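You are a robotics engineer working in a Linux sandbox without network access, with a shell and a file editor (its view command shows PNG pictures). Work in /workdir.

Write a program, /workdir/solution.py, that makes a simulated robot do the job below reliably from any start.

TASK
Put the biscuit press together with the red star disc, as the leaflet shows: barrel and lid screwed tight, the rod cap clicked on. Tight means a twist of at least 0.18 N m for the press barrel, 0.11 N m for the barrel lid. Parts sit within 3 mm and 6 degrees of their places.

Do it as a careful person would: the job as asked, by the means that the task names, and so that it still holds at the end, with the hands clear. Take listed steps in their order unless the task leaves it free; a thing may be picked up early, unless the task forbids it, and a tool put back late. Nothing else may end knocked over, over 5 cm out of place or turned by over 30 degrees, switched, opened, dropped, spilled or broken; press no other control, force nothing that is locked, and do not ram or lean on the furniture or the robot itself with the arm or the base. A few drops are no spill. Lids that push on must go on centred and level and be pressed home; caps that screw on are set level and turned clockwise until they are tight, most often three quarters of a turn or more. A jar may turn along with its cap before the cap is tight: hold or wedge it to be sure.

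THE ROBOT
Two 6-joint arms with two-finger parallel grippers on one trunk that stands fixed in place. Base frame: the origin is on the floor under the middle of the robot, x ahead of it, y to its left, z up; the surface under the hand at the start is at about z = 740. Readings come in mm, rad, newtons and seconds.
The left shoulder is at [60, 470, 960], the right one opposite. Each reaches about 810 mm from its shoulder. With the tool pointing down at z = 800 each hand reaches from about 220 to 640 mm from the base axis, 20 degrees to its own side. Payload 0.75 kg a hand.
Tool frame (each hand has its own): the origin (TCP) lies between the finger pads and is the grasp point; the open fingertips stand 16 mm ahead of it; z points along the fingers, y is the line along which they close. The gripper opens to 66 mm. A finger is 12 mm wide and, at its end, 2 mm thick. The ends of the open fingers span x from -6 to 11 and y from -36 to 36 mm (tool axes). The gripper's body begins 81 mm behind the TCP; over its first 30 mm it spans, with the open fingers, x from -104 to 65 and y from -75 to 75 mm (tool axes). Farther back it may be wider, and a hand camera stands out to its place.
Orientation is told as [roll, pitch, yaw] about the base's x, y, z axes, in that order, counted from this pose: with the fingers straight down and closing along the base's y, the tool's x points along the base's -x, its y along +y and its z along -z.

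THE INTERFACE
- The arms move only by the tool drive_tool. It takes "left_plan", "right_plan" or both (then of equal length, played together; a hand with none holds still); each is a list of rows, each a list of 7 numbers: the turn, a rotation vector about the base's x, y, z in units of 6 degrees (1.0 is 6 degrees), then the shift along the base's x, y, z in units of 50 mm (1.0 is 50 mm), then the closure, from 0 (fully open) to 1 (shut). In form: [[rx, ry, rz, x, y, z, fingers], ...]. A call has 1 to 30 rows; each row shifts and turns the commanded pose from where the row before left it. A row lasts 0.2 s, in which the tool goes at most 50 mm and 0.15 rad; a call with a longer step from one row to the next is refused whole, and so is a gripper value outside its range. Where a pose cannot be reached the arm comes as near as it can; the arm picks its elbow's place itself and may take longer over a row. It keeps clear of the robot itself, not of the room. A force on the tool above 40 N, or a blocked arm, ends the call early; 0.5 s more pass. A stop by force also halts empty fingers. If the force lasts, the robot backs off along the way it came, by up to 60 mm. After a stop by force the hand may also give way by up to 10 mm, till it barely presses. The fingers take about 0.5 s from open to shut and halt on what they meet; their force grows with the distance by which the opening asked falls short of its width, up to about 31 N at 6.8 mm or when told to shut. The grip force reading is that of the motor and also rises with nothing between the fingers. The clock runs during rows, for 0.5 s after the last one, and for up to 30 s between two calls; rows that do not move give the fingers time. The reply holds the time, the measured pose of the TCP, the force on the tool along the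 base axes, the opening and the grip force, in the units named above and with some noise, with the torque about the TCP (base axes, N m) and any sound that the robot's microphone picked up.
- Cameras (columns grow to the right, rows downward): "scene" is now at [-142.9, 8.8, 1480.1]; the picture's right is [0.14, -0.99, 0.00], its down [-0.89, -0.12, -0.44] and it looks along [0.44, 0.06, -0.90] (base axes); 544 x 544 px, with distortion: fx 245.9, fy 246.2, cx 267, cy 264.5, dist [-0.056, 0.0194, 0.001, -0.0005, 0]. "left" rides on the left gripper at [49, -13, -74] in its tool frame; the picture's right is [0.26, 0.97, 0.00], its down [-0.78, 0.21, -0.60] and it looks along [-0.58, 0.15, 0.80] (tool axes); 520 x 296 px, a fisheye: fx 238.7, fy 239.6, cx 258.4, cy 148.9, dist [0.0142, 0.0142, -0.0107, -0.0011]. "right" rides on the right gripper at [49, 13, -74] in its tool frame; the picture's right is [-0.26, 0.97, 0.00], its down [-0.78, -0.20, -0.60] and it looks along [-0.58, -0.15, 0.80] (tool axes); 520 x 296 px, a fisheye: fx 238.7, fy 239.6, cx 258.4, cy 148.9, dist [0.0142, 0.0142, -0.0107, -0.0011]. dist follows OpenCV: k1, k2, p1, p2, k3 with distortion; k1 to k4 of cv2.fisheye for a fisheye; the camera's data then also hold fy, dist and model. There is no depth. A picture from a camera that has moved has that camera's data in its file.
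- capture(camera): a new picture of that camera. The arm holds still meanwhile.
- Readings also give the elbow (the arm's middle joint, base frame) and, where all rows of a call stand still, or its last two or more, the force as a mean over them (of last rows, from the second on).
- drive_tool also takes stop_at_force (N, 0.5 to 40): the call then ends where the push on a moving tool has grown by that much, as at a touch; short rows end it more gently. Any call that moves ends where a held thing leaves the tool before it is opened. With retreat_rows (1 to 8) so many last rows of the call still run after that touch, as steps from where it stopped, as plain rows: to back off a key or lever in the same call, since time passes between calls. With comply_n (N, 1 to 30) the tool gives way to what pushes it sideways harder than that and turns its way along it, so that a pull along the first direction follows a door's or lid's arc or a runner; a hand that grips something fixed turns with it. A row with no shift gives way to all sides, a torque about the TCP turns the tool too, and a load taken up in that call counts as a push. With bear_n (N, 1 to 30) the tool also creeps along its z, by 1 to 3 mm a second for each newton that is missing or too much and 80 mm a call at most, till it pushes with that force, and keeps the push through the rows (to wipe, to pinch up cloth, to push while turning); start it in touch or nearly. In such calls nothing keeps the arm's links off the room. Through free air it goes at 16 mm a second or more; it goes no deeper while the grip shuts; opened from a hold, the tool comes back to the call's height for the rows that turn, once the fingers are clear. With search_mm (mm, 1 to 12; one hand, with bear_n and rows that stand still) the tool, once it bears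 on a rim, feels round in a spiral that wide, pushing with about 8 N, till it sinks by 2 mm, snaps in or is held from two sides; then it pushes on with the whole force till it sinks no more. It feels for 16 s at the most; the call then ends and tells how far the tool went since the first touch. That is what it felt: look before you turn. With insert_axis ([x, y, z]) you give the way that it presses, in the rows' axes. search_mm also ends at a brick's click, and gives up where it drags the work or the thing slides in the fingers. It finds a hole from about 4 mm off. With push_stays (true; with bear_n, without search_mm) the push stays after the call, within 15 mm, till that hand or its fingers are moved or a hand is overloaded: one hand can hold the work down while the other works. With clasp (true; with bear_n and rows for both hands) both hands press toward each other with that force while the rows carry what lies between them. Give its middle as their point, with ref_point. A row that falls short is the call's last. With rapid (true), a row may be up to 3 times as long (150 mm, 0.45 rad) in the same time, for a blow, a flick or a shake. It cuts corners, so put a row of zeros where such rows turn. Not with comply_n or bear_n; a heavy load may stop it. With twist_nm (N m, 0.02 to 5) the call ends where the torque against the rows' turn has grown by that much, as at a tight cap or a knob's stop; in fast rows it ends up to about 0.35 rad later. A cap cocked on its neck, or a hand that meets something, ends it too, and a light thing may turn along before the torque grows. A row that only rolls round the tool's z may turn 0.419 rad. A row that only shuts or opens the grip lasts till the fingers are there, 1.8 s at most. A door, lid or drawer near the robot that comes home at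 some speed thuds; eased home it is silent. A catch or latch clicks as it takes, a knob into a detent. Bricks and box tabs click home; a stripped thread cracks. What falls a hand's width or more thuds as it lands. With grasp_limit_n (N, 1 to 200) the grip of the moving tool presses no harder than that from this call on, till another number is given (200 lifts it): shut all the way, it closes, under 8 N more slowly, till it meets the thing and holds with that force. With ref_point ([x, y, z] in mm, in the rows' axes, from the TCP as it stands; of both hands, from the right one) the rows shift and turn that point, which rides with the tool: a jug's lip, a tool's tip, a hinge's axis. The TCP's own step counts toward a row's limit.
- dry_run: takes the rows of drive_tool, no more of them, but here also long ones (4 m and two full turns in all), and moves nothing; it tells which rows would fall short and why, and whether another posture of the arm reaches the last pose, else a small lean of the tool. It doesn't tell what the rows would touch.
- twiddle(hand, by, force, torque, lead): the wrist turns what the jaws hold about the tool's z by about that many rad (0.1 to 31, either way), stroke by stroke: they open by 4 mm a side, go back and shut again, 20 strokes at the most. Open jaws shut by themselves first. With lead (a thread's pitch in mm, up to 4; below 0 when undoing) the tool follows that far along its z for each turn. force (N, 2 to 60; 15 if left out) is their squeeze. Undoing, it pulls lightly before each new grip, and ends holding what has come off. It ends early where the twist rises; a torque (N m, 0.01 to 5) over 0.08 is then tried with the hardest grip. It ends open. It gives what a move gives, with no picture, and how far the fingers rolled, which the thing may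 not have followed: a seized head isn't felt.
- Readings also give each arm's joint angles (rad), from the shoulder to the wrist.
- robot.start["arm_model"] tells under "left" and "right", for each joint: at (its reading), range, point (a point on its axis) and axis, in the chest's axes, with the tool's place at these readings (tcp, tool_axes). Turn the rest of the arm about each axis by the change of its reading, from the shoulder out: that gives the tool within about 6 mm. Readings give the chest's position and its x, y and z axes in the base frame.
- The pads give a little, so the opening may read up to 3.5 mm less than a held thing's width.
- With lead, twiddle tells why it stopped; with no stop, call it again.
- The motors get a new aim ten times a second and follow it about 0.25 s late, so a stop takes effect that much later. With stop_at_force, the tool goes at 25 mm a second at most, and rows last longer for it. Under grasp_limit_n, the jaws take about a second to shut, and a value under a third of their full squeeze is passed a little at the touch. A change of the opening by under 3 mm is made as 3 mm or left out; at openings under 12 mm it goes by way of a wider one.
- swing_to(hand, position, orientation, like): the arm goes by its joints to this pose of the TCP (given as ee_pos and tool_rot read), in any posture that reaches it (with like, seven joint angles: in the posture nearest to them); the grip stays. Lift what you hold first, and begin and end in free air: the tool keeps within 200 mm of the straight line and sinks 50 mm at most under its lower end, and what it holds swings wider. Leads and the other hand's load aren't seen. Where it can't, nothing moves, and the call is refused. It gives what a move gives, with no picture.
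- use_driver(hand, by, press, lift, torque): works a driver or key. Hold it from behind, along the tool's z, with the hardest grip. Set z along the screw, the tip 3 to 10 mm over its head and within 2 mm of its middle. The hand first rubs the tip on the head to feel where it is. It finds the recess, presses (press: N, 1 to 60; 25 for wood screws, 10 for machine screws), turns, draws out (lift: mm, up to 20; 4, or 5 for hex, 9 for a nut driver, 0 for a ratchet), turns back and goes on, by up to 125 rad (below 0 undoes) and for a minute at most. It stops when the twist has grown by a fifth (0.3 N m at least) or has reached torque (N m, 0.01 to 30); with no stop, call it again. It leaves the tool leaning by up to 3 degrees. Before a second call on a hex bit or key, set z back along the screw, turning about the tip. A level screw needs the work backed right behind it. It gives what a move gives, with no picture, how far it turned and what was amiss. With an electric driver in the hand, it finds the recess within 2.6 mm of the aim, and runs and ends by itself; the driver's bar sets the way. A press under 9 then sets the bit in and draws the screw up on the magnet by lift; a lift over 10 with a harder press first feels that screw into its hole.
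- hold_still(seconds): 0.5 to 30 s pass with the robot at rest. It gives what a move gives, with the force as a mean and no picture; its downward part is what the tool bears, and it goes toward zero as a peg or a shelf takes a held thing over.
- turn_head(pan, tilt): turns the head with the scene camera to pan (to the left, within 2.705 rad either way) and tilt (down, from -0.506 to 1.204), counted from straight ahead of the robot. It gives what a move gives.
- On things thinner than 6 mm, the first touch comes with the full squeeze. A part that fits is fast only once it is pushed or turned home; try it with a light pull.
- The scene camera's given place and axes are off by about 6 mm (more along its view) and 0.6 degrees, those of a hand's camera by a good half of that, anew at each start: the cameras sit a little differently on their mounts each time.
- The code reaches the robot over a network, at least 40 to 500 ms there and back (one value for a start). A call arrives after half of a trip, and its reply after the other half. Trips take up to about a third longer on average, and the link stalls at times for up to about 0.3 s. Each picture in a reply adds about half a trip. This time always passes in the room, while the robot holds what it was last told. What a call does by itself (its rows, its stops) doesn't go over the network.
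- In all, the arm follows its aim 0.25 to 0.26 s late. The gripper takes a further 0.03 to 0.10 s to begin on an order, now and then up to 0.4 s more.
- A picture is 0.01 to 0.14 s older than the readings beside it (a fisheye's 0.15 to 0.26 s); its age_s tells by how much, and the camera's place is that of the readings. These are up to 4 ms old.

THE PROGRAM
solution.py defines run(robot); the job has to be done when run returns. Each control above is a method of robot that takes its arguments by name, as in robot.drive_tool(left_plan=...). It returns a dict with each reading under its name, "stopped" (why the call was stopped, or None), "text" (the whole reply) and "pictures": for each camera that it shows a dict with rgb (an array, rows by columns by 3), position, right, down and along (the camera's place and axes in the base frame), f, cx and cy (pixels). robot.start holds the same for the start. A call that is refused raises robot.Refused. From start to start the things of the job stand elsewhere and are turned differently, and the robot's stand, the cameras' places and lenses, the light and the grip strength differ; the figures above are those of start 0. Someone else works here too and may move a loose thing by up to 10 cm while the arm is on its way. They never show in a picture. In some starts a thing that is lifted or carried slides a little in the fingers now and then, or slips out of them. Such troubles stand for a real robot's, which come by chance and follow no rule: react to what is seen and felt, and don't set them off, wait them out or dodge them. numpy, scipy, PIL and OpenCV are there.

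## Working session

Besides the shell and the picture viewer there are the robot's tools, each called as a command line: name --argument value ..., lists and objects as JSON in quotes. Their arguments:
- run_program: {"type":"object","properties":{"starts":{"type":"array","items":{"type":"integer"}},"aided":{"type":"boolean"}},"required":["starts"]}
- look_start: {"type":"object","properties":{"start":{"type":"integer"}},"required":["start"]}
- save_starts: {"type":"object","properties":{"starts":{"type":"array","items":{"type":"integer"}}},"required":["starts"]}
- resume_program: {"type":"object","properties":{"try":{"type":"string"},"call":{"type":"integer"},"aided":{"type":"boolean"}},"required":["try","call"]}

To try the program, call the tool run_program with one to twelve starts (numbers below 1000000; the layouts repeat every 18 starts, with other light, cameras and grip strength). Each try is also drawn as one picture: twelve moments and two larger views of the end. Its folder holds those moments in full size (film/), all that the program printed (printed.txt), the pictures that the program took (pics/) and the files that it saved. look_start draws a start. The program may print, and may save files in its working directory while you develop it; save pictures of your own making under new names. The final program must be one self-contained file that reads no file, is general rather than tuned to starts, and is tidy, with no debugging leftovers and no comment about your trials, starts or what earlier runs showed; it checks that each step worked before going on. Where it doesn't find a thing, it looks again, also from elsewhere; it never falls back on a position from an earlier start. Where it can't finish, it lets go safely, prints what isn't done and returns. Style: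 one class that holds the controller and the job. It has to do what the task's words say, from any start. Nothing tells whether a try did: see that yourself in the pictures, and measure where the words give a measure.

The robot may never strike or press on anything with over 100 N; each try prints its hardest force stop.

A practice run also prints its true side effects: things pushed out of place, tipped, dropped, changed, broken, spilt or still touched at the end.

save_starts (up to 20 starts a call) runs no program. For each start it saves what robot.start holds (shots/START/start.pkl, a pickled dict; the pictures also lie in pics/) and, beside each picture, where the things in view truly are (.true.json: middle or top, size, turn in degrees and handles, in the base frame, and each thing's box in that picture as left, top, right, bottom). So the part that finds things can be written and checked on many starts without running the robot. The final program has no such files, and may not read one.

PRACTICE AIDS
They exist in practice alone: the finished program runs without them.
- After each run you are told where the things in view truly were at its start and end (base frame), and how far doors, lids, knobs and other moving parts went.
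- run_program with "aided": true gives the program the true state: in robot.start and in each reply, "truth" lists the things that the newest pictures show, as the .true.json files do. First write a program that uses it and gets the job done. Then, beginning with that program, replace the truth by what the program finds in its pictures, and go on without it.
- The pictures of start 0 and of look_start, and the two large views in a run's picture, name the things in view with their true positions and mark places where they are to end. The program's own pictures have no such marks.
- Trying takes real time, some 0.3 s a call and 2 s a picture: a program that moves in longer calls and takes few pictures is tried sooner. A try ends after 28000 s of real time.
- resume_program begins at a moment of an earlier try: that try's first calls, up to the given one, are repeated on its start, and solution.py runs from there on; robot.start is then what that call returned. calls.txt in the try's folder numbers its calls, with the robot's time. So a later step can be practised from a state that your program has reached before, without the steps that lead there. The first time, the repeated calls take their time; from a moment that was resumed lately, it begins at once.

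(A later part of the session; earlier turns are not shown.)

```bash
cd /workdir && cat src/f_job.py
```

```text
    # ---- Handling

    def holder(self, name):
        parent = self.bodies[name].parent if name in self.bodies else None
        return parent if parent in HANDS else None

    def around(self, hand, name, place):
        """The obstacles to putting a part at a place; the press is none if that is where it goes."""
        onto_press = np.linalg.norm((place - self.where(self.base))[:2, 3]) < 15
        return self.obstacles(hand, [name] + [self.base] * int(onto_press), other_arm=False)

    def plan_grasp(self, name, holds, places, part=None):
        """Picks hand, hold and opening so that the part can be taken and brought to the poses `places`."""
        part = self.where(name) if part is None else part
        floor = min(BOARD_Z, carry(part, SKINS[name])[:, 2].min())
        options = []
        for hand, (rank, hold) in product(HANDS, enumerate(holds)):
            if self.riders(hand) not in ([], [name]):
                continue
            spin, lean = (grid.ravel() for grid in np.meshgrid(SPINS, np.array(hold.leans) * DEG))
            grasps = grasp_pose(hold, spin, lean)
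            cost = 0.4 * np.arange(len(hold.leans)) + (4 if name == "rod" else 0.5) * rank
            if len(places):
                stages = np.array([place @ grasps for place in places])
                there = self.rate_poses(hand, stages, 2 * hold.radius + 10, self.around(hand, name, places[-1]),
                                        TABLE_Z - 3)[1]
                cost += there.reshape(len(hold.leans), -1).min(1)
            cost = np.repeat(cost, len(SPINS))
            stages = np.array([part @ grasps @ shift(z=-back) for back in (hold.standoff + 30, hold.standoff, 0)])
            points = self.obstacles(hand, [name], other_arm=False)
            for width, penalty in ((min(OPEN, 2 * hold.radius + 20), 0), (2 * hold.radius + 9, 1.5)):
                q, here = self.rate_poses(hand, stages, width, points, floor)
                best = (cost + here).argmin()
                options.append(Record(cost=(cost + here)[best] + penalty, hand=hand, q=q[best], width=width,
                                      tool=part @ grasps[best], lean=lean[best], hold=hold))
        return min(options, key=lambda option: option.cost)

    def plan_carry(self, hand, name, places):
        """The posture, and its cost, for bringing a held part to the poses `places`, turned about its axis at will."""
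        spins = pose(turn(SPINS[:, None] * UP))
        stages = np.array([place @ spins @ inverse(self.bodies[name].local) for place in places])
        q, cost = self.rate_poses(hand, stages, self.arms[hand].width + 6, self.around(hand, name, places[-1]),
                                  TABLE_Z - 6)
        cost += 0.3 * q[:, 5]**2
        return Record(cost=cost.min(), q=q[cost.argmin()])

    def grasp_target(self, name, plan):
        """The planned grasp, brought onto the part's latest pose."""
        part = self.where(name)
        closing = part[:3, :3].T @ plan.tool[:3, 1]
        return part @ grasp_pose(plan.hold, np.array(np.arctan2(-closing[0], closing[1])), plan.lean)

    def recognise(self, hand, name, afresh=False):
        """Looks at a part, and at what it sits on, from near. Afresh, every way that it may lie is tried."""
        picture, parent = self.take_picture(hand), self.bodies[name].parent
        if parent is not None:
            self.observe(picture, parent)
        elif afresh and len(MARKS[name].tilts) > 1:
            tracked = self.evidence(picture, self.unclaimed(picture, name), name, self.track(picture, name))
            if self.detect(picture, name, max(tracked + 0.03, LEAST_EVIDENCE)):
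                return True
        return self.observe(picture, name)

    def approach(self, name, holds, places):
        """Brings the open fingers round a part, guided by the hand's camera."""
        for _ in range(4):
            plan = self.plan_grasp(name, holds, places)
            if not np.isfinite(plan.cost):
                raise RuntimeError(f"the {name} can't be taken as it lies")
            hand, hold, before = plan.hand, plan.hold, self.where(name)
            self.make_room(hand, plan.tool[:3, 3])
            self.set_fingers(hand, OPEN)
            self.travel(hand, plan.q)
            if not self.recognise(hand, name, afresh=True):
                self.doubt(name, "isn't where it was seen")
            now = self.where(name)
            if np.linalg.norm((now - before)[:3, 3]) < 20 and angle(now[:3, 2], before[:3, 2]) < 9 * DEG:
                break
        else:
            self.doubt(name, "doesn't lie still")
        self.line(hand, self.grasp_target(name, plan) @ shift(z=-hold.standoff))
        if not self.recognise(hand, name):
            self.line(hand, self.where(hand) @ shift(z=-30))
            self.doubt(name, "isn't where it was seen")
        self.set_fingers(hand, plan.width)
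        target = self.grasp_target(name, plan)
        self.trim(hand, target @ shift(z=-hold.standoff), hold.point, 1.5)
        self.line(hand, target @ shift(z=-1), speed=5)
        self.recognise(hand, name)
        self.trim(hand, self.grasp_target(name, plan), hold.point, 0.7, 1.1 if hold.point[2] > 13 else 0.7)
        self.arms[hand].hold = hold
        return hand

    def grip(self, hand, name):
        """Shuts the fingers on a part, which they draw to their middle. It can still slide and swivel there."""
        body, hold = self.bodies[name], self.arms[hand].hold
        self.attach(name, hand)
        self.set_fingers(hand, 0)
        self.check_hold(hand, name)
        self.loosen(name, slack(1, 0.7, 2, hold.height))
        centre = carry(body.local, hold.height * UP[None])[0] * (1, 0, 1)
        axis = body.local[:3, 2]
        pinched = pose(align(axis, unit(axis * (1, 0, 1))) @ body.local[:3, :3], centre) @ shift(z=-hold.height)
        closing = pinched[1, :3]
        rows = np.array([np.r_[closing, 0, 0, 0] / 0.5, np.r_[0, 0, 0, np.cross(UP, closing)] / (1 * DEG)])
        rows = rows @ adjoint(shift(z=-hold.height))
        self.correct(name, hand, pinched, rows.T @ rows)
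        body.play = spread_at(inverse(body.local) @ shift(*hold.point), [1, 0.2, 1.3, 0.4 * DEG, 2 * DEG, 0.4 * DEG])

    def check_hold(self, hand, name):
        """Ends the attempt if the fingers' opening says that they don't hold the part; it is taken to have fallen."""
        if abs(self.arms[hand].width - 1.92 * self.arms[hand].hold.radius + 0.5) > 3.5:
            self.let_go(hand, None, back=25)
            if self.bodies[name].parent is None:
                part = self.where(name)
                self.bodies[name].local = shift(z=min(0, BOARD_Z - carry(part, SKINS[name])[:, 2].min())) @ part
            self.doubt(name, "isn't between the fingers")

    def let_go(self, hand, parent, back=45.0, opening=10.0):
        """Opens a little and draws the fingers back."""
        self.relax(hand)
        for name in self.riders(hand):
            self.attach(name, parent)
            self.bodies[name].play = free_play(name)
            self.loosen(name, slack(1, 1, 1))
        self.set_fingers(hand, self.arms[hand].width + opening)
        self.line(hand, self.where(hand) @ shift(z=-back), speed=6)

    def lift(self, hand, name):
        """Grips a part and lifts it clear of what it lies on or in, unless it is on its way into the press."""
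        on_press = name in self.riders(self.base)
        self.grip(hand, name)
        if not self.entered(name):
            rise = SEATS[name].entry + 15 - self.height_of(name) if on_press else 45 if name == "rod" else 30
            self.line(hand, shift(z=rise) @ self.where(hand), speed=6)
            self.check_hold(hand, name)
        self.look(hand, [name])
        return hand

    def take(self, name, places):
        """Gets a part into a hand in such a way that it can be brought to the poses `places`."""
        for _ in range(3):
            hand = self.holder(name)
            if hand is None:
                self.locate(name)
                if np.isfinite(self.plan_grasp(name, HOLDS[name], places).cost):
                    hand = self.lift(self.approach(name, HOLDS[name], places), name)
            if hand is not None:
                self.check_hold(hand, name)
                if (any(self.arms[hand].hold is hold for hold in HOLDS[name])
                        and np.isfinite(self.plan_carry(hand, name, places).cost)):
                    return hand
            self.restage(name, places)
        raise RuntimeError(f"the {name} can't be taken in a way that suits")

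    def restage(self, name, places):
        """Takes a part in any way, and puts it down at a spot from which it can be brought to `places`."""
        hand, options = self.holder(name), []
        cost = 0.2 * spacing_from(self.middle(name)) + 3 * np.maximum(330 - GROUND[..., 0], 0)
        cost += 3 * np.maximum(170 - spacing_from(self.middle(self.base)), 0) * (name != self.base)
        for arm in self.arms.values():
            spot = self.free_spot(np.hypot(RADIUS[name], HEIGHT[name] / 2),
                                  cost + np.abs(spacing_from(arm.shoulder) - 380), [name])
            for rest in resting_poses(name, spot):
                way = [shift(z=35) @ rest, rest]
                onward = self.plan_grasp(name, HOLDS[name], places, rest).cost + 2 * (rest[2, 2] < 0.5)
                if np.isfinite(onward):
                    plan = self.plan_carry(hand, name, way) if hand else self.plan_grasp(name, SPARE_HOLDS[name], way)
                    options.append((onward + plan.cost, way))
        cost, way = min(options, key=lambda option: option[0], default=(np.inf, None))
        if not np.isfinite(cost):
            self.doubt(name, "can't be moved as it lies")
        self.set_down(hand or self.lift(self.approach(name, SPARE_HOLDS[name], way), name), name, way)

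    def carry_to(self, hand, name, places):
        plan = self.plan_carry(hand, name, places)
        if not np.isfinite(plan.cost):
            raise RuntimeError(f"the {name} can't be brought to its place as it is held")
        self.make_room(hand, places[0][:3, 3])
        self.travel(hand, plan.q)
        self.check_hold(hand, name)

    def tool_for(self, hand, name, place):
        """The tool pose that brings a held part onto the axis and height of `place` with the least turn."""
        part = self.where(name)
        goal = pose(align(part[:3, 2], place[:3, 2]) @ part[:3, :3], place[:3, 3])
        return goal @ inverse(self.bodies[name].local)

    def set_down(self, hand, name, way):
        """Puts a held part on the table, at the last of the poses `way`."""
        self.carry_to(hand, name, way)
        self.look(hand, [name])
        above = self.tool_for(hand, name, shift(z=8) @ way[-1])
        self.line(hand, above)
        self.trim(hand, above, self.arms[hand].hold.point, 1.2)
        self.line(hand, shift(z=-12) @ above, speed=2.5, touching=True)
        self.let_go(hand, None)
        self.loosen(name, slack(2, 2, 3))
        if not self.look(hand, [name])[name]:
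            self.doubt(name, "didn't stay where it was put")
        self.bodies[name].evidence = SURE_EVIDENCE

    # ---- Fitting

    def level(self, height, guide=None):
        """The pose on a guide's axis, or the press's, at a height above the press's foot."""
        axis = self.where(guide or self.base)
        return axis @ shift(z=(carry(self.where(self.base), height * UP[None])[0] - axis[:3, 3]) @ axis[:3, 2])

    def height_of(self, name):
        return self.relative(name, self.base)[0][2, 3]

    def entered(self, name, off=7.0, tilt=12 * DEG):
        """Whether a part is on the press's axis and has begun to go in."""
        part = self.relative(name, self.base)[0]
        return (name in SEATS and np.linalg.norm(part[:2, 3]) < off and part[2, 2] > np.cos(tilt)
                and SEATS[name].low - 5 < part[2, 3] < SEATS[name].entry - 2)

    def seated(self, name):
        seat = SEATS[name]
        return self.entered(name, 4.0, seat.lean) and seat.low < self.height_of(name) < seat.high

    def way_in(self, name):
        return [self.level(SEATS[name].entry + 18), self.level(SEATS[name].end)]

    def supervise(self, hand, name, bearing):
        """Sets the other hand's camera on the place where a held part goes in."""
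        point = self.level(min(SEATS[name].entry, self.height_of(name)))[:3, 3]
        side = np.sign(self.arms[OTHER[hand]].shoulder[1])
        self.watch(OTHER[hand], point, side * bearing, 25, drop=max(self.height_of(name) - SEATS[name].end, 0))

    def line_up(self, hand, name, guide, mouth, aside, tolerance):
        """Holds a part just over a mouth, from where the shoulder alone takes it in; both cameras check."""
        names = [*self.stack(), name]
        foot = self.bodies[name].local[:3, 3]
        for _ in range(5):
            self.check_hold(hand, name)
            views = [self.look(side, names) for side in (OTHER[hand], hand)]
            for needed in (self.base, name):
                if not any(view[needed] for view in views):
                    self.doubt(needed, "doesn't show")
            entry = self.level(mouth, guide) @ shift(*aside)
            way = self.rates(hand, entry[:3, 3])[:, 1]
            hover = shift(*(HOVER * way / way[2])) @ entry
            miss = inverse(hover) @ self.where(name)
            self.trace('miss', miss[:3, 3], angle(miss[:3, 2], UP) / DEG)
            off = np.linalg.norm(miss[:2, 3])
            if off < tolerance and abs(miss[2, 3]) < 1.5 and miss[2, 2] > np.cos(1.5 * DEG):
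                return
            target = self.tool_for(hand, name, hover)
            if miss[2, 3] > 5:
                if off > 2:
                    self.line(hand, shift(z=miss[2, 3] - 2) @ target, speed=4)
                self.line(hand, shift(z=1.5) @ target, speed=5)
            self.trim(hand, target, foot, tolerance)
            if off < 1.5 and abs(miss[2, 3]) < 3:
                return

    def feed(self, hand, name, guide, mouth, depth, tolerance, force=0.0):
        """Gets a held part `depth` deep into a narrow mouth, trying round about while it is held up."""
        arm = self.arms[hand]
        if self.height_of(name) < mouth - depth - 1:
            return
        for count, aside in enumerate(SEARCH):
            if count % 2:
                self.supervise(hand, name, BEARINGS[count // 2 % 3])
            self.line_up(hand, name, guide, mouth, aside * tolerance, tolerance)
            rate = -self.rates(hand, self.where(name)[:3, 3])[2, 1]
            for extra in (1, 3):
                step = (self.height_of(name) - mouth + depth + extra) / rate
                self.drive(hand, arm.q + np.outer([0.5, 1], [0, step, 0, 0, 0, 0]), touching=True)
                self.trace('sank', name, mouth, self.relative(name, self.base)[0][:3, 3], self.reply[hand + "_ft_force"], self.true(name, "ring"))
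                if self.height_of(name) < mouth - depth:
                    return
            if force:
                lowest = self.where(hand)[2, 3] - (self.height_of(name) - mouth + depth)
                self.press(hand, self.where(name)[:3, 3], force, lowest)
                self.trace('pressed', name, mouth, self.relative(name, self.base)[0][:3, 3], self.reply[hand + "_ft_force"], self.true(name, "ring"))
                if self.height_of(name) < mouth - depth:
                    return
                self.relax(hand)
            self.drive(hand, [arm.q - [0, (mouth + HOVER - min(self.height_of(name), mouth)) / rate, 0, 0, 0, 0]])
        if name == "cap":
            self.turn_cap_over()
        raise RuntimeError(f"the {name} doesn't go in")

    def lower(self, hand, name, guide, height, force=0.0):
        """Lowers a held part along its guide in stages, until it is at a height or held up against a force."""
        load, step = min(max(self.push(hand) - 3, 0), force), 12
        for _ in range(40):
            self.check_hold(hand, name)
            before = self.height_of(name)
            if before < height + 1.5:
                break
            stage = max(height, before - step)
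            stopped = self.line(hand, self.tool_for(hand, name, self.level(stage, guide)), speed=4, touching=True,
                                load=load * self.share(hand, self.where(name)[:3, 3]))
            self.trace('lowered', name, stage, load, self.relative(name, self.base)[0][:3, 3], self.reply[hand + "_ft_force"], self.true(name, "ring"))
            now = self.height_of(name)
            if stopped or now > before - 1.5 and (load >= force or self.push(hand) > force):
                break
            load = np.clip(load + 0.45 * (now - stage), 0, force)
            step = 12 if self.push(hand) < 19 else 6

    def bring(self, name):
        """Fetches a part and holds it over the press, seen from two sides by the other hand; None if it sits already."""
        hand = self.holder(name)
        if hand is None or not self.entered(name):
            self.place_press()
        if hand is None:
            self.locate(name)
            if self.seated(name):
                return None
        places = self.way_in(name)
        hand = self.take(name, places)
        if not self.entered(name):
            self.carry_to(hand, name, places)
        self.supervise(hand, name, BEARINGS[1])
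        self.look(OTHER[hand], [*self.stack(), name])
        self.supervise(hand, name, BEARINGS[2])
        return hand

    def release(self, hand, name, height, **how):
        """Lets go of a part on the press, and checks that it comes to sit at about a height.

        One that is held up well above its place is drawn back instead.
        """
        seat = SEATS[name]
        if name != "piston" and self.holder(name) and self.height_of(name) > seat.high + 2:
            self.relax(hand)
            self.line(hand, shift(z=seat.entry + 12 - self.height_of(name)) @ self.where(hand), speed=4)
            raise RuntimeError(f"the {name} is held up")
        self.let_go(hand, self.base, **how)
        self.put(name, self.base, shift(z=height), seat.play)
        self.locate(name)
        for side in (OTHER[hand], hand):
            self.look(side, self.stack())
        self.trace('confirm', name, height, self.relative(name, self.base)[0][:3, 3], angle(self.relative(name, self.base)[0][:3, 2], UP) / DEG)
        if not self.seated(name):
            raise RuntimeError(f"the {name} doesn't sit right")

    def screw(self, name, torque, height):
        """Turns a part clockwise, stroke by stroke, until it takes a torque, and checks that it is down at a height.

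        The hand's push holds the press on the table. It is raised as long as the press turns along too early.
        """
        self.seat(name, shift(z=self.height_of(name)), 1.5)
        hold = SCREWING_HOLDS[name]
        hand = self.approach(name, [hold], [])
        arm, force, twists = self.arms[hand], 10.0, [0.0] * 3
        for _ in range(9):
            self.drive(hand, np.linspace(arm.q, np.r_[arm.q[:5], -STROKE], 12)[1:])
            self.look(hand, self.stack())
            target = self.grasp_target(name, Record(tool=self.where(hand), hold=hold, lean=0.0))
            self.trim(hand, target, hold.point, 0.8)
            lowest = self.where(hand)[2, 3] - 9
            self.set_fingers(hand, 0)
            self.check_hold(hand, name)
            tight = False
            while arm.q[5] < STROKE - 0.2 and not tight and len(twists) < 150:
                self.press(hand, self.where(name)[:3, 3], force, lowest)
                roll = 0.2 if twists[-1] > 0.11 else min(1.1, STROKE - arm.q[5])
                self.aim_along(hand, [arm.aim + [0, 0, 0, 0, 0, roll]] * 3)
                twists.append(self.reply[hand + "_ft_torque"][2])
                self.trace('turned', arm.q[5], twists[-1], (arm.aim - arm.q - arm.bias)[5] * 1e3, self.reply[hand + "_ee_pos"], self.reply[hand + "_ft_force"], self.true(name, "ring"))
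                tight = min(twists[-3:]) > 0.11 and np.mean(twists[-3:]) > torque
                if 0.11 < twists[-1] < torque + 0.02:
                    force = min(force + 3, 27)
            self.loosen(self.base, slack(3, 0, 0))
            if tight:
                self.release(hand, name, height, back=hold.standoff)
                if abs(self.height_of(name) - height) < 3:
                    return
                break
            self.relax(hand)
            self.set_fingers(hand, OPEN)
            self.loosen(name, slack(0.2, 2, 0))
        raise RuntimeError(f"the {name} isn't screwed home")
```

```bash
cd /workdir && cat src/g_steps.py; cat final.py; cat mk.sh; cat e7.py e10.py; cat det.sh
```

```text
    # ---- The job

    def place_press(self):
        """Stands the ring, with what is on it, where both hands reach well above it, unless it is about there."""
        name = self.base
        if not self.holder(name):
            self.locate(name)
        if self.base_placed:
            return
        cost = np.max([spacing_from(arm.shoulder) for arm in self.arms.values()], 0)
        cost += 3 * np.maximum(310 - GROUND[..., 0], 0)
        site = shift(*self.free_spot(RADIUS[name], cost, self.stack() + sum(map(self.riders, HANDS), [])))
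        miss = inverse(site) @ self.where(name)
        self.trace('site', site[:3, 3], miss[:3, 3])
        if self.holder(name) or np.linalg.norm(miss[:2, 3]) > 25 or miss[2, 2] < np.cos(4 * DEG):
            way = [shift(z=30) @ site, site]
            self.set_down(self.take(name, way), name, way)
        part = self.where(name)
        upright = pose(align(part[:3, 2], UP) @ part[:3, :3], (*part[:2, 3], TABLE_Z))
        self.correct(name, None, upright, np.diag([0, 0, 1 / 0.3, 1 / (0.2 * DEG), 1 / (0.2 * DEG), 0])**2)
        self.bodies[name].play, self.base_placed = STANDING, True

    def fit_disc(self):
        """The disc is let fall from inside the ring's mouth. Then its colour is checked, and its height is felt."""
        if hand := self.bring("disc"):
            self.feed(hand, "disc", None, 40, 1.8, 0.6)
            self.let_go(hand, "ring", opening=8)
        self.seat("disc", shift(z=20), 0.3)
        hand = self.approach("ring", [OVER_THE_DISC], [])
        above, picture = self.where(hand), self.take_picture(hand)
        face = cover(picture, [carry(self.relative("disc", picture.camera)[0], circle(20, 8))]) > 0
        self.trace('red', self.colours(picture)["red"][face].mean())
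        if self.colours(picture)["red"][face].mean() < 0.3:
            self.find_loose("disc")
            raise RuntimeError("the disc isn't in the ring")
        self.line(hand, shift(z=-24) @ above, speed=2.5, touching=True)
        self.relax(hand)
        aslant = above[2, 3] - self.where(hand)[2, 3] < 18.5
        self.trace('felt', 49 - above[2, 3] + self.where(hand)[2, 3], self.true("disc", "ring"))
        self.line(hand, above, speed=5)
        if aslant:
            self.free_disc(hand)
        self.let_go(hand, None, opening=OPEN)
        if aslant:
            raise RuntimeError("the disc stands aslant in the ring")

    def free_disc(self, hand):
        """Lifts the low side of a wedged disc: the shut fingertips stroke up its hole's wall, to each side in turn."""
        self.set_fingers(hand, 0)
        for way in circle(1, 0)[self.random.integers(3)::3]:
            self.look(hand, ["ring"])
            above = self.grasp_target("ring", Record(tool=self.where(hand), hold=OVER_THE_DISC, lean=0.0))
            self.trim(hand, shift(z=-6) @ above, OVER_THE_DISC.point, 1.2)
            for aside, depth in ((0, 23), (7, 23), (14, 12), (10, 0)):
                self.line(hand, shift(*aside * way - depth * UP) @ above, speed=2.5)
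                self.trace('stroke', self.where(hand)[:3, 3] - above[:3, 3] + 49 * UP, self.true("disc", "ring"))
            self.loosen("ring", slack(6, 0, 0))

    def fit_barrel(self):
        if hand := self.bring("barrel"):
            self.feed(hand, "barrel", None, 40, 3, 0.8)
            self.lower(hand, "barrel", None, 33)
            self.release(hand, "barrel", 35)
        self.screw("barrel", 0.28, 28)
        self.merge(["ring", "disc", "barrel"], "open press")

    def fit_piston(self):
        """The piston is a push fit. It is started here, and the rod pushes it home."""
        if hand := self.bring("piston"):
            self.feed(hand, "piston", None, 128, 6, 0.7, 28)
            self.lower(hand, "piston", None, 111, 28)
            self.release(hand, "piston", self.height_of("piston"), opening=6)

    def fit_rod(self):
        if "rod" not in self.bodies:
            self.locate("racked rod")
            hand = self.approach("racked rod", HOLDS["rod"][:1], self.way_in("rod"))
            self.put("socket", None, self.where("racked rod"), STANDING)
            self.merge(["racked rod"], "rod")
            self.lift(hand, "rod")
        if hand := self.bring("rod"):
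            self.feed(hand, "rod", "piston", self.height_of("piston") + 38, 7, 1.0, 12)
            self.lower(hand, "rod", None, 31, 28)
            self.seat("piston", shift(z=np.clip(self.height_of("rod") - 13, 28, self.height_of("piston"))), 0.5)
            self.release(hand, "rod", 41)
        del self.bodies["piston"]

    def fit_lid(self):
        """The lid's hole passes the rod's tip and then its shoulder before the lid meets the barrel."""
        if hand := self.bring("lid"):
            self.feed(hand, "lid", "rod", 187, 7, 0.8)
            self.lower(hand, "lid", "rod", 159)
            self.feed(hand, "lid", "rod", 153, 7, 0.6)
            self.lower(hand, "lid", None, 133)
            self.feed(hand, "lid", None, 128, 2.5, 0.8)
            self.lower(hand, "lid", None, 121)
            self.release(hand, "lid", 124, back=70)
        self.screw("lid", 0.2, 116)
        self.merge(["open press", "lid"], "closed press")
        self.put("rod", self.base, shift(z=41), slack(0.3, 1, 0.2), slack(0.1, 0.4, 0.06))

    def fit_grip(self):
        if hand := self.bring("grip"):
            self.feed(hand, "grip", "rod", 200, 6, 0.6, 10)
            self.lower(hand, "grip", "rod", 165, 10)
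            self.release(hand, "grip", 167)
        self.merge(["rod", "grip"], "plunger")
        self.snapped = False

    def fit_cap(self):
        """The cap is pressed on as it is held; if the fingers slide before it snaps, their tips press on its top."""
        if hand := self.bring("cap"):
            self.feed(hand, "cap", "plunger", 200, 4, 0.5)
            self.lower(hand, "cap", "plunger", 191)
            self.snap_on(hand, (10, 15, 20), 4)
            self.release(hand, "cap", 192)
        if not self.snapped:
            self.seat("cap", shift(z=192.5), 1)
            hand = self.approach("cap", [OVER_THE_CAP], [])
            self.set_fingers(hand, 0)
            self.line(hand, shift(z=-9) @ self.where(hand), speed=2, touching=True)
            self.snap_on(hand, (12, 18, 24, 29, 33), 7)
            self.release(hand, "cap", 192, opening=OPEN)
        if not self.snapped:
            raise RuntimeError("the cap wasn't heard to click")

    def snap_on(self, hand, forces, travel):
        lowest = self.where(hand)[2, 3] - travel
        for force in forces:
            if not self.snapped:
                self.press(hand, self.level(200, "plunger")[:3, 3], force, lowest)
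                self.trace('snap_on', force, self.where(hand)[2, 3] - lowest, self.reply[hand + "_ft_force"], self.true("cap", "ring"))

    def persist(self, step):
        """Tries a step again and again, each time from where things have got to; returns what is amiss, if anything."""
        for _ in range(ATTEMPTS):
            try:
                return step()
            except Exception as trouble:
                self.trace('SETBACK', step.__name__, trouble)
                amiss = str(trouble)
        return amiss

    def stand_clear(self):
        """Puts down whatever is still held and takes the hands away."""
        for hand in HANDS:
            for name in self.riders(hand):
                if self.entered(name):
                    self.let_go(hand, self.base)
                else:
                    self.check_hold(hand, name)
                    self.restage(name, [])
        for hand in sorted(HANDS, key=lambda side: -self.where(side)[2, 3]):
            self.park(hand)

    def assemble(self):
        steps = {"find the parts": self.survey, "put in the red disc": self.fit_disc,
                 "screw in the barrel": self.fit_barrel, "put in the piston": self.fit_piston,
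                 "put in the rod": self.fit_rod, "screw on the lid": self.fit_lid,
                 "put on the grip": self.fit_grip, "click on the cap": self.fit_cap}
        for count, step in enumerate(steps.values()):
            if amiss := self.persist(step):
                print(f"Stopped because {amiss}. Not done: {', '.join(list(steps)[count:])}.")
                break
            self.trace('CHECKPOINT', step.__name__)
        if amiss := self.persist(self.stand_clear):
            print(f"The hands may not be clear, because {amiss}.")
import glob,re
s=''.join(open(f).read() for f in sorted(glob.glob('/workdir/src/[a-l]_*.py')))
s=''.join(l for l in s.splitlines(True) if not re.match(r"\s*(self\.trace\(|self\.last_fit = |fit\.surprise = )",l))
s+='''

def run(robot):
    PressAssembler(robot).assemble()
'''
open('/workdir/solution.py','w').write(s); compile(s,'solution.py','exec')
print(len(s.splitlines()),'lines; longest',max(map(len,s.splitlines())))
#!/bin/bash
# mk.sh experiment.py  -> solution.py with the dev tail
cd /workdir; cat src/[a-l]_*.py src/x_dev.py $1 > solution.py; python3 -m py_compile solution.py


def run(robot):
    a = Dev(robot)
    try:
        a.assemble()
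    except Exception:
        note(traceback.format_exc()); print('CRASH')
    a.done()


class Dropper(Dev):
    def drop(s, name, tilt):
        hand = s.holder(name); arm = s.arms[hand]
        cost = np.abs(spacing_from(arm.shoulder) - 430) + 3 * np.maximum(360 - GROUND[..., 0], 0) + np.maximum(GROUND[..., 0] - 450, 0) + 3 * np.maximum(130 - spacing_from(s.middle(s.base)), 0)
        spot = s.free_spot(75, cost, [name])
        for height in range(30, 330, 20):
            ways = [[pose(align(UP, axis), spot + height * UP) @ shift(z=-HEIGHT[name] / 2)] for axis in resting_axes([tilt])]
            costs = [s.plan_carry(hand, name, w).cost for w in ways]
            if np.isfinite(min(costs)): break
        else:
            s.say('NO DROP'); return
        s.carry_to(hand, name, ways[int(np.argmin(costs))])
        s.say('DROP', name, tilt, height, spot)
        s.set_fingers(hand, OPEN); s.robot.hold_still(seconds=2); s.set_fingers(hand, 0)

    def bring(s, name):
        hand = super().bring(name)
        if hand and name in s.todo and not s.entered(name):
            s.todo.remove(name); s.park(OTHER[hand])
            s.drop(name, 90); s.checkpoint('drop ' + name); s.check_hold(hand, name)
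        return hand

    def find_loose(s, name):
        try: super().find_loose(name)
        finally: s.say('   lies', s.true(name), name in s.bodies and (s.middle(name), round(angle(s.where(name)[:3, 2], UP) / DEG), round(s.certainty(name), 2)))


def run(robot):
    a = Dropper(robot)
    rng = np.random.default_rng(int(abs(sum(robot.start['left_ee_pos']) * 1000 + robot.start['left_ft_force'][0] * 77)))
    a.todo = [str(n) for n in rng.choice(['piston', 'rod', 'lid', 'grip', 'cap', 'barrel', 'disc'], 2, replace=False, p=np.array([3, 4, 3, 3, 1, 1, 1]) / 16)]
    note('TODO DROP', a.todo)
    try:
        a.assemble()
    except Exception:
        note(traceback.format_exc()); print('CRASH')
    a.done()
(python3 det.py 0 2 ${1:-0} > d0.txt 2>&1 & python3 det.py 1 2 ${1:-0} > d1.txt 2>&1; wait); cat d0.txt d1.txt | sort -n
python3 -c "
exec(open('dv.py').read()); ims=sum([pickle.load(open(f'ims{i}.pkl','rb')) for i in (0,1)],[]); print(len(ims)); sheet(ims,'v/m.png',12)"
```

```bash
cd /workdir && for s in 92 97 103 105; do echo == $s; grep -E 'SETBACK|RESTAGE|FIND|STOPPED|ODD|real|DROP|lies' runs/032_start$s/log.txt | cut -c1-230; done; cat ed.py; cat det.py
```

```text
== 92
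TODO DROP ['grip', 'rod']
#19 t70 SETBACK fit_disc the ring isn't where it was seen
#19 t70 FIND ring
#21 t74    lies [('ring', [569.0, -56.0, 760.0], 0, 68.0)] (array([577.5, -54.8, 760. ]), 0, np.float64(0.53))
#325 t741 DROP rod 90 50 [464. -48. 740.]
#331 t753 SETBACK fit_rod the rod isn't between the fingers
#331 t753 FIND rod
#348 t815    lies [('rod', [460.0, -53.0, 745.0], 90, 141.0)] (array([464.2, -51.1, 748.4]), 89, np.float64(0.44))
#582 t1354 DROP grip 90 90 [428. -62. 740.]
#588 t1365 SETBACK fit_grip the grip isn't between the fingers
#588 t1365 FIND grip
#608 t1483    lies [('grip', [377.0, -110.0, 761.0], 90, 40.0)] (array([371.7, 253.2, 770.6]), 111, np.float64(0.53))
#621 t1537 SETBACK fit_grip the grip isn't where it was seen
#621 t1537 FIND grip
#643 t1670    lies [('grip', [377.0, -110.0, 761.0], 90, 40.0)] (array([371.8, 252.4, 771.8]), 111, np.float64(0.44))
#647 t1694 SETBACK fit_grip the grip isn't where it was seen
#647 t1694 FIND grip
#666 t1816    lies [('grip', [377.0, -110.0, 761.0], 90, 40.0)] (array([371.9, 252.6, 771.8]), 111, np.float64(0.54))
#676 t1877 SETBACK fit_grip the grip doesn't lie still
#676 t1877 FIND grip
#697 t2010    lies [('grip', [377.0, -110.0, 761.0], 90, 40.0)] (array([372.2, 253.3, 770.7]), 111, np.float64(0.45))
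#701 t2034 SETBACK fit_grip the grip isn't where it was seen
#701 t2034 FIND grip
#721 t2162    lies [('grip', [377.0, -110.0, 761.0], 90, 40.0)] (array([372.3, 253.5, 770.7]), 111, np.float64(0.59))
#727 t2195 SETBACK fit_grip the grip isn't where it was seen
#727 t2195 FIND grip
#748 t2326    lies [('grip', [377.0, -110.0, 761.0], 90, 40.0)] (array([380.9, 263.6, 760.6]), 107, np.float64(0.47))
#752 t2351 SETBACK fit_grip the grip isn't where it was seen
#752 t2351 FIND grip
#798 t2650    lies [('grip', [377.0, -110.0, 761.0], 90, 40.0)] (array([ 380.1, -109.3,  765.3]), 86, np.float64(0.38))
#798 t2650 FIND grip
#817 t2775    lies [('grip', [377.0, -110.0, 761.0], 90, 40.0)] (array([372.6, 254.8, 770.7]), 111, np.float64(0.43))
#821 t2800 SETBACK fit_grip the grip isn't where it was seen
real 4435 cpu 1000 pics 203 errors {'left': [0.7, -0.3, 0.5, -0.4, -0.1, -1.1], 'right': [0.1, -0.3, 0.1, 1.1, -1.4, 4.8]}
== 97
TODO DROP ['piston', 'cap']
#96 t228 RESTAGE barrel
#284 t705 DROP piston 90 90 [436.  38. 740.]
#290 t717 SETBACK fit_piston the piston isn't between the fingers
#290 t717 FIND piston
#295 t730    lies [('piston', [423.0, -29.0, 759.0], 0, 85.0)] (array([419.8, -26.4, 765.5]), 3, np.float64(0.59))
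#622 t1469 DROP cap 90 90 [ 450. -418.  740.]
#628 t1481 SETBACK fit_cap the cap isn't between the fingers
#628 t1481 FIND cap
#672 t1624    lies [('cap', [383.0, -546.0, 750.0], 86, 83.0)] (array([ 375.9, -526.4,  761.2]), 32, np.float64(0.35))
#672 t1624 FIND cap
#674 t1629    lies [('cap', [383.0, -546.0, 750.0], 86, 83.0)] (array([ 378.7, -540.9,  753.4]), 29, np.float64(0.42))
#677 t1641 SETBACK fit_cap the cap isn't where it was seen
#677 t1641 FIND cap
#720 t1780    lies [('cap', [383.0, -546.0, 750.0], 86, 83.0)] (array([ 375.8, -526.4,  760.4]), 37, np.float64(0.41))
#720 t1780 FIND cap
#722 t1785    lies [('cap', [383.0, -546.0, 750.0], 86, 83.0)] (array([ 378.8, -541.8,  752.6]), 32, np.float64(0.46))
#725 t1797 SETBACK fit_cap the cap isn't where it was seen
#725 t1797 FIND cap
#768 t1934    lies [('cap', [383.0, -546.0, 750.0], 86, 83.0)] (array([ 379.2, -535.7,  755.9]), 4, np.float64(0.39))
#768 t1934 FIND cap
#770 t1939    lies [('cap', [383.0, -546.0, 750.0], 86, 83.0)] (array([ 380.1, -544.2,  750.8]), 15, np.float64(0.5))
#773 t1949 SETBACK fit_cap the cap isn't where it was seen
#773 t1949 FIND cap
#775 t1956    lies [('cap', [383.0, -546.0, 750.0], 86, 83.0)] (array([ 380.4, -545.1,  750. ]), 11, np.float64(0.43))
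#780 t1971 SETBACK fit_cap the cap isn't where it was seen
#780 t1971 FIND cap
#782 t1976    lies [('cap', [383.0, -546.0, 750.0], 86, 83.0)] (array([ 380.9, -545.2,  749.4]), 15, np.float64(0.51))
#784 t1982 SETBACK fit_cap the cap isn't where it was seen
#784 t1982 FIND cap
#786 t1986    lies [('cap', [383.0, -546.0, 750.0], 86, 83.0)] (array([ 381. , -545.2,  749.4]), 15, np.float64(0.5))
#788 t1992 SETBACK fit_cap the cap isn't where it was seen
#788 t1992 FIND cap
#790 t1997    lies [('cap', [383.0, -546.0, 750.0], 86, 83.0)] (array([ 381. , -545.3,  749.4]), 15, np.float64(0.48))
#792 t2004 SETBACK fit_cap the cap isn't where it was seen
real 3174 cpu 338 pics 199 errors {'left': [-0.3, 0.2, -0.5, 0.9, 2.3, 2.8], 'right': [1.3, 0.5, -0.2, -2.4, 0.3, -0.8]}
== 103
TODO DROP ['piston', 'grip']
  #78 drive_tool STOPPED stopped in row 15 (left hand): the held thing left the tool; the commanded pose is now the measured one | time: 250.7 left_ee_pos: [340.5, 66.9, 826.5] left_tool_rot: [0.031, 0.026, -0.405] left_ft_force: 
#78 t251 SETBACK fit_disc the left arm was stopped on its way
#81 t256 SETBACK fit_disc the disc isn't between the fingers
#81 t256 FIND disc
#89 t276    lies [('disc', [351.0, 95.0, 744.0], 0, -148.0)] (array([354.2,  93.9, 750.2]), 3, np.float64(0.54))
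#275 t658 SETBACK fit_piston the piston can't be taken as it lies
#275 t658 FIND piston
#277 t668    lies [('piston', [519.0, 297.0, 765.0], 23, -81.0)] (array([520.1, 294.2, 768.9]), 21, np.float64(0.71))
  #310 drive_tool STOPPED stopped in row 30 (left hand): the held thing left the tool; the commanded pose is now the measured one | time: 763.2 left_ee_pos: [491.6, 444.8, 866.2] left_tool_rot: [-1.403, 0.548, 0.431] left_ft_force
#310 t763 SETBACK fit_piston the left arm was stopped on its way
#313 t768 SETBACK fit_piston the piston isn't between the fingers
#313 t768 FIND piston
#359 t939    lies [('piston', [463.0, 524.0, 757.0], 112, -52.0)] (array([505.9, 432.2, 768.2]), 90, 0)
#359 t939 SETBACK fit_piston the piston can't be found
#359 t939 FIND piston
#403 t1101    lies [('piston', [463.0, 524.0, 757.0], 112, -52.0)] (array([560.2, 167.9, 766.5]), 95, np.float64(0.36))
#403 t1101 FIND piston
#447 t1264    lies [('piston', [463.0, 524.0, 757.0], 112, -52.0)] (array([560.2, 167.8, 766.7]), 94, np.float64(0.41))
#447 t1264 RESTAGE piston
#462 t1322 SETBACK fit_piston the piston isn't between the fingers
#462 t1322 FIND piston
#510 t1492    lies [('piston', [463.0, 524.0, 757.0], 112, -52.0)] (array([568.5, 168. , 764.1]), 86, np.float64(0.41))
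#510 t1492 FIND piston
#520 t1540    lies [('piston', [463.0, 524.0, 757.0], 112, -52.0)] (array([568.2, 167.3, 764.1]), 86, np.float64(0.46))
#520 t1540 RESTAGE piston
#524 t1582 SETBACK fit_piston the piston isn't where it was seen
#524 t1582 FIND piston
#566 t1747    lies [('piston', [463.0, 524.0, 757.0], 112, -52.0)] (array([568. , 166.7, 764.2]), 86, np.float64(0.42))
#566 t1747 RESTAGE piston
#570 t1791 SETBACK fit_piston the piston isn't where it was seen
#570 t1791 FIND piston
#615 t1956    lies [('piston', [463.0, 524.0, 757.0], 112, -52.0)] (array([567.7, 166.4, 764.3]), 86, np.float64(0.37))
#615 t1956 FIND piston
#629 t2011    lies [('piston', [463.0, 524.0, 757.0], 112, -52.0)] (array([567.8, 166.3, 764.5]), 86, np.float64(0.47))
#629 t2011 RESTAGE piston
#633 t2054 SETBACK fit_piston the piston isn't where it was seen
real 3070 cpu 715 pics 202 errors {'left': [0.9, -0.1, 0.2, -3.0, -0.3, 0.8], 'right': [-1.0, 0.1, -0.2, 1.3, 1.4, -1.9]}
== 105
TODO DROP ['lid', 'rod']
#16 t61 FIND ring
#18 t68    lies [('ring', [400.0, 8.0, 760.0], 0, -15.0)] (array([400.1,   9.9, 760.1]), 0, np.float64(0.54))
  #31 drive_tool STOPPED stopped in row 8 (left hand): the held thing left the tool; the commanded pose is now the measured one | time: 92.5 left_ee_pos: [310.2, -7.8, 817.1] left_tool_rot: [-0.047, -0.253, -1.007] left_ft_force: 
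#31 t92 SETBACK fit_disc the left arm was stopped on its way
#34 t98 SETBACK fit_disc the ring isn't between the fingers
#34 t98 FIND ring
#37 t102    lies [('ring', [309.0, -2.0, 760.0], 0, -18.0)] (array([308.6,  -3. , 766.8]), 1, np.float64(0.5))
#307 t687 DROP rod 90 50 [434. -10. 740.]
#313 t698 SETBACK fit_rod the rod isn't between the fingers
#313 t698 FIND rod
#320 t719    lies [('rod', [436.0, -17.0, 745.0], 90, -14.0)] (array([439.4,   3.8, 748.2]), 87, np.float64(0.59))
  #333 drive_tool STOPPED stopped in row 4 (right hand): the force on the tool passed its limit at 48 N (the readings are from after the stop); the commanded pose is now the measured one | time: 754.0 left_ee_pos: [253.1, 363.8, 1
  #335 drive_tool STOPPED stopped in row 4 (right hand): the force on the tool passed its limit at 43 N (the readings are from after the stop); the commanded pose is now the measured one | time: 756.9 left_ee_pos: [253.1, 363.8, 1
  #337 drive_tool STOPPED stopped in row 5 (right hand): the force on the tool passed its limit at 40 N (the readings are from after the stop); the commanded pose is now the measured one | time: 760.1 left_ee_pos: [253.1, 363.8, 1
#429 t970 DROP lid 90 90 [444. -30. 740.]
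#435 t980 SETBACK fit_lid the lid isn't between the fingers
#435 t980 FIND lid
#441 t996    lies [('lid', [536.0, -83.0, 750.0], 180, 84.0)] (array([538. , -78.9, 754.4]), 179, np.float64(0.56))
#441 t996 RESTAGE lid
real 2731 cpu 225 pics 150 errors {'left': [-0.2, 0.7, -0.9, 2.3, 2.2, 0.1], 'right': [0.7, 0.3, -0.9, -0.5, -0.2, 2.9]}
def sub(f,a,b,n=1):
    s=open('/workdir/src/'+f).read(); assert s.count(a)>=1,(f,a)
    if n==1: assert s.count(a)==1,(f,a,s.count(a))
    open('/workdir/src/'+f,'w').write(s.replace(a,b))
def swap(f,start,end,b):
    """replace from start up to (not including) end"""
    s=open('/workdir/src/'+f).read(); assert s.count(start)==1,(f,start,s.count(start)); i=s.index(start); j=s.index(end,i+1) if end else len(s)
    open('/workdir/src/'+f,'w').write(s[:i]+b+s[j:])
exec(open('lab.py').read().split("if __name__")[0])
TN={'blue disc':'blue','yellow disc':'yellow','racked rod':'rod'}
ims=[]; W=[]
for d in sorted(glob.glob('runs/00[89]_start*'))[int(sys.argv[1])::int(sys.argv[2])]:
    t0=time.time()
    L=pickle.load(open(d+'/log.pkl','rb')); truth=L['states'][-1]['truth']; S=pickle.load(open(d+'/scene.pkl','rb'))
    a=revive(L['states'][2]['state']); a.table_colours={}; a.base='ring'; a.robot=Record(capture=lambda camera:S); a.map_table()
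    line=f"{int(d[-2:])-18}"; found={}; lf=''; det=a.detect
    def detect(p,n,least):
        if det(p,n,least):
            ev=a.bodies[n].evidence; found[n]=(i,ev); t=truth.get(TN.get(n,n)); T=a.where(n)
            if np.linalg.norm(carry(T,UP[None]*HEIGHT[n]/2)[0]-t['centre'])>70 or abs(angle(T[:3,2],UP)/DEG-t['tilt'])>15 or ev<float(sys.argv[3]):
                ims.append(crop(a,p,n,a.last_fit.pose,f"{int(d[-2:])-18} {n[:4]} {a.last_fit.merit:.2f} {ev:.2f}",128,2.2))
    a.detect=detect
    for i in (2,5,3,6):
        st=L['states'][i]; p=pic_of(st)
        for h in HANDS: a.arms[h].q=st['state']['arms'][h].q
        a.take_picture=lambda h:p; a.scan(p.hand,AT_THE_START); lf+=f' {a.last_fit.score:.2f}/{a.last_fit.count}' if a.last_fit else ' -'
    pickle.dump({k:v for k,v in vars(a).items() if k not in ('robot','detect','take_picture','last_fit')},open(f'v/surv{int(d[-2:])-18}.pkl','wb'))
    t=truth.get('leaflet'); T=a.where('leaflet')
    if t: line+=f" leaflet {(carry(T,np.array([[96.5,0,0]]))[0]-t['centre'])[:2].round()} {np.arctan2(T[1,0],T[0,0])/DEG-t['yaw']-90:.1f}"+lf
    for n in AT_THE_START:
        t=truth.get(TN.get(n,n))
        if n not in a.bodies: line+=f' | {n} MISSING'; continue
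        T=a.where(n); c=carry(T,UP[None]*HEIGHT[n]/2)[0]; e=np.linalg.norm(c-t['centre']); et=angle(T[:3,2],UP)/DEG-t['tilt']
        line+=f" | {n[:4]}{found[n][0]} {found[n][1]:.2f} {e:.0f},{et:.0f}"+('!!' if e>35 or abs(et)>10 else '')
    print(line,round(time.time()-t0),flush=True)
pickle.dump(W,open(f'v/w{sys.argv[1]}.pkl','wb')); pickle.dump(ims,open(f'ims{sys.argv[1]}.pkl','wb'))
```

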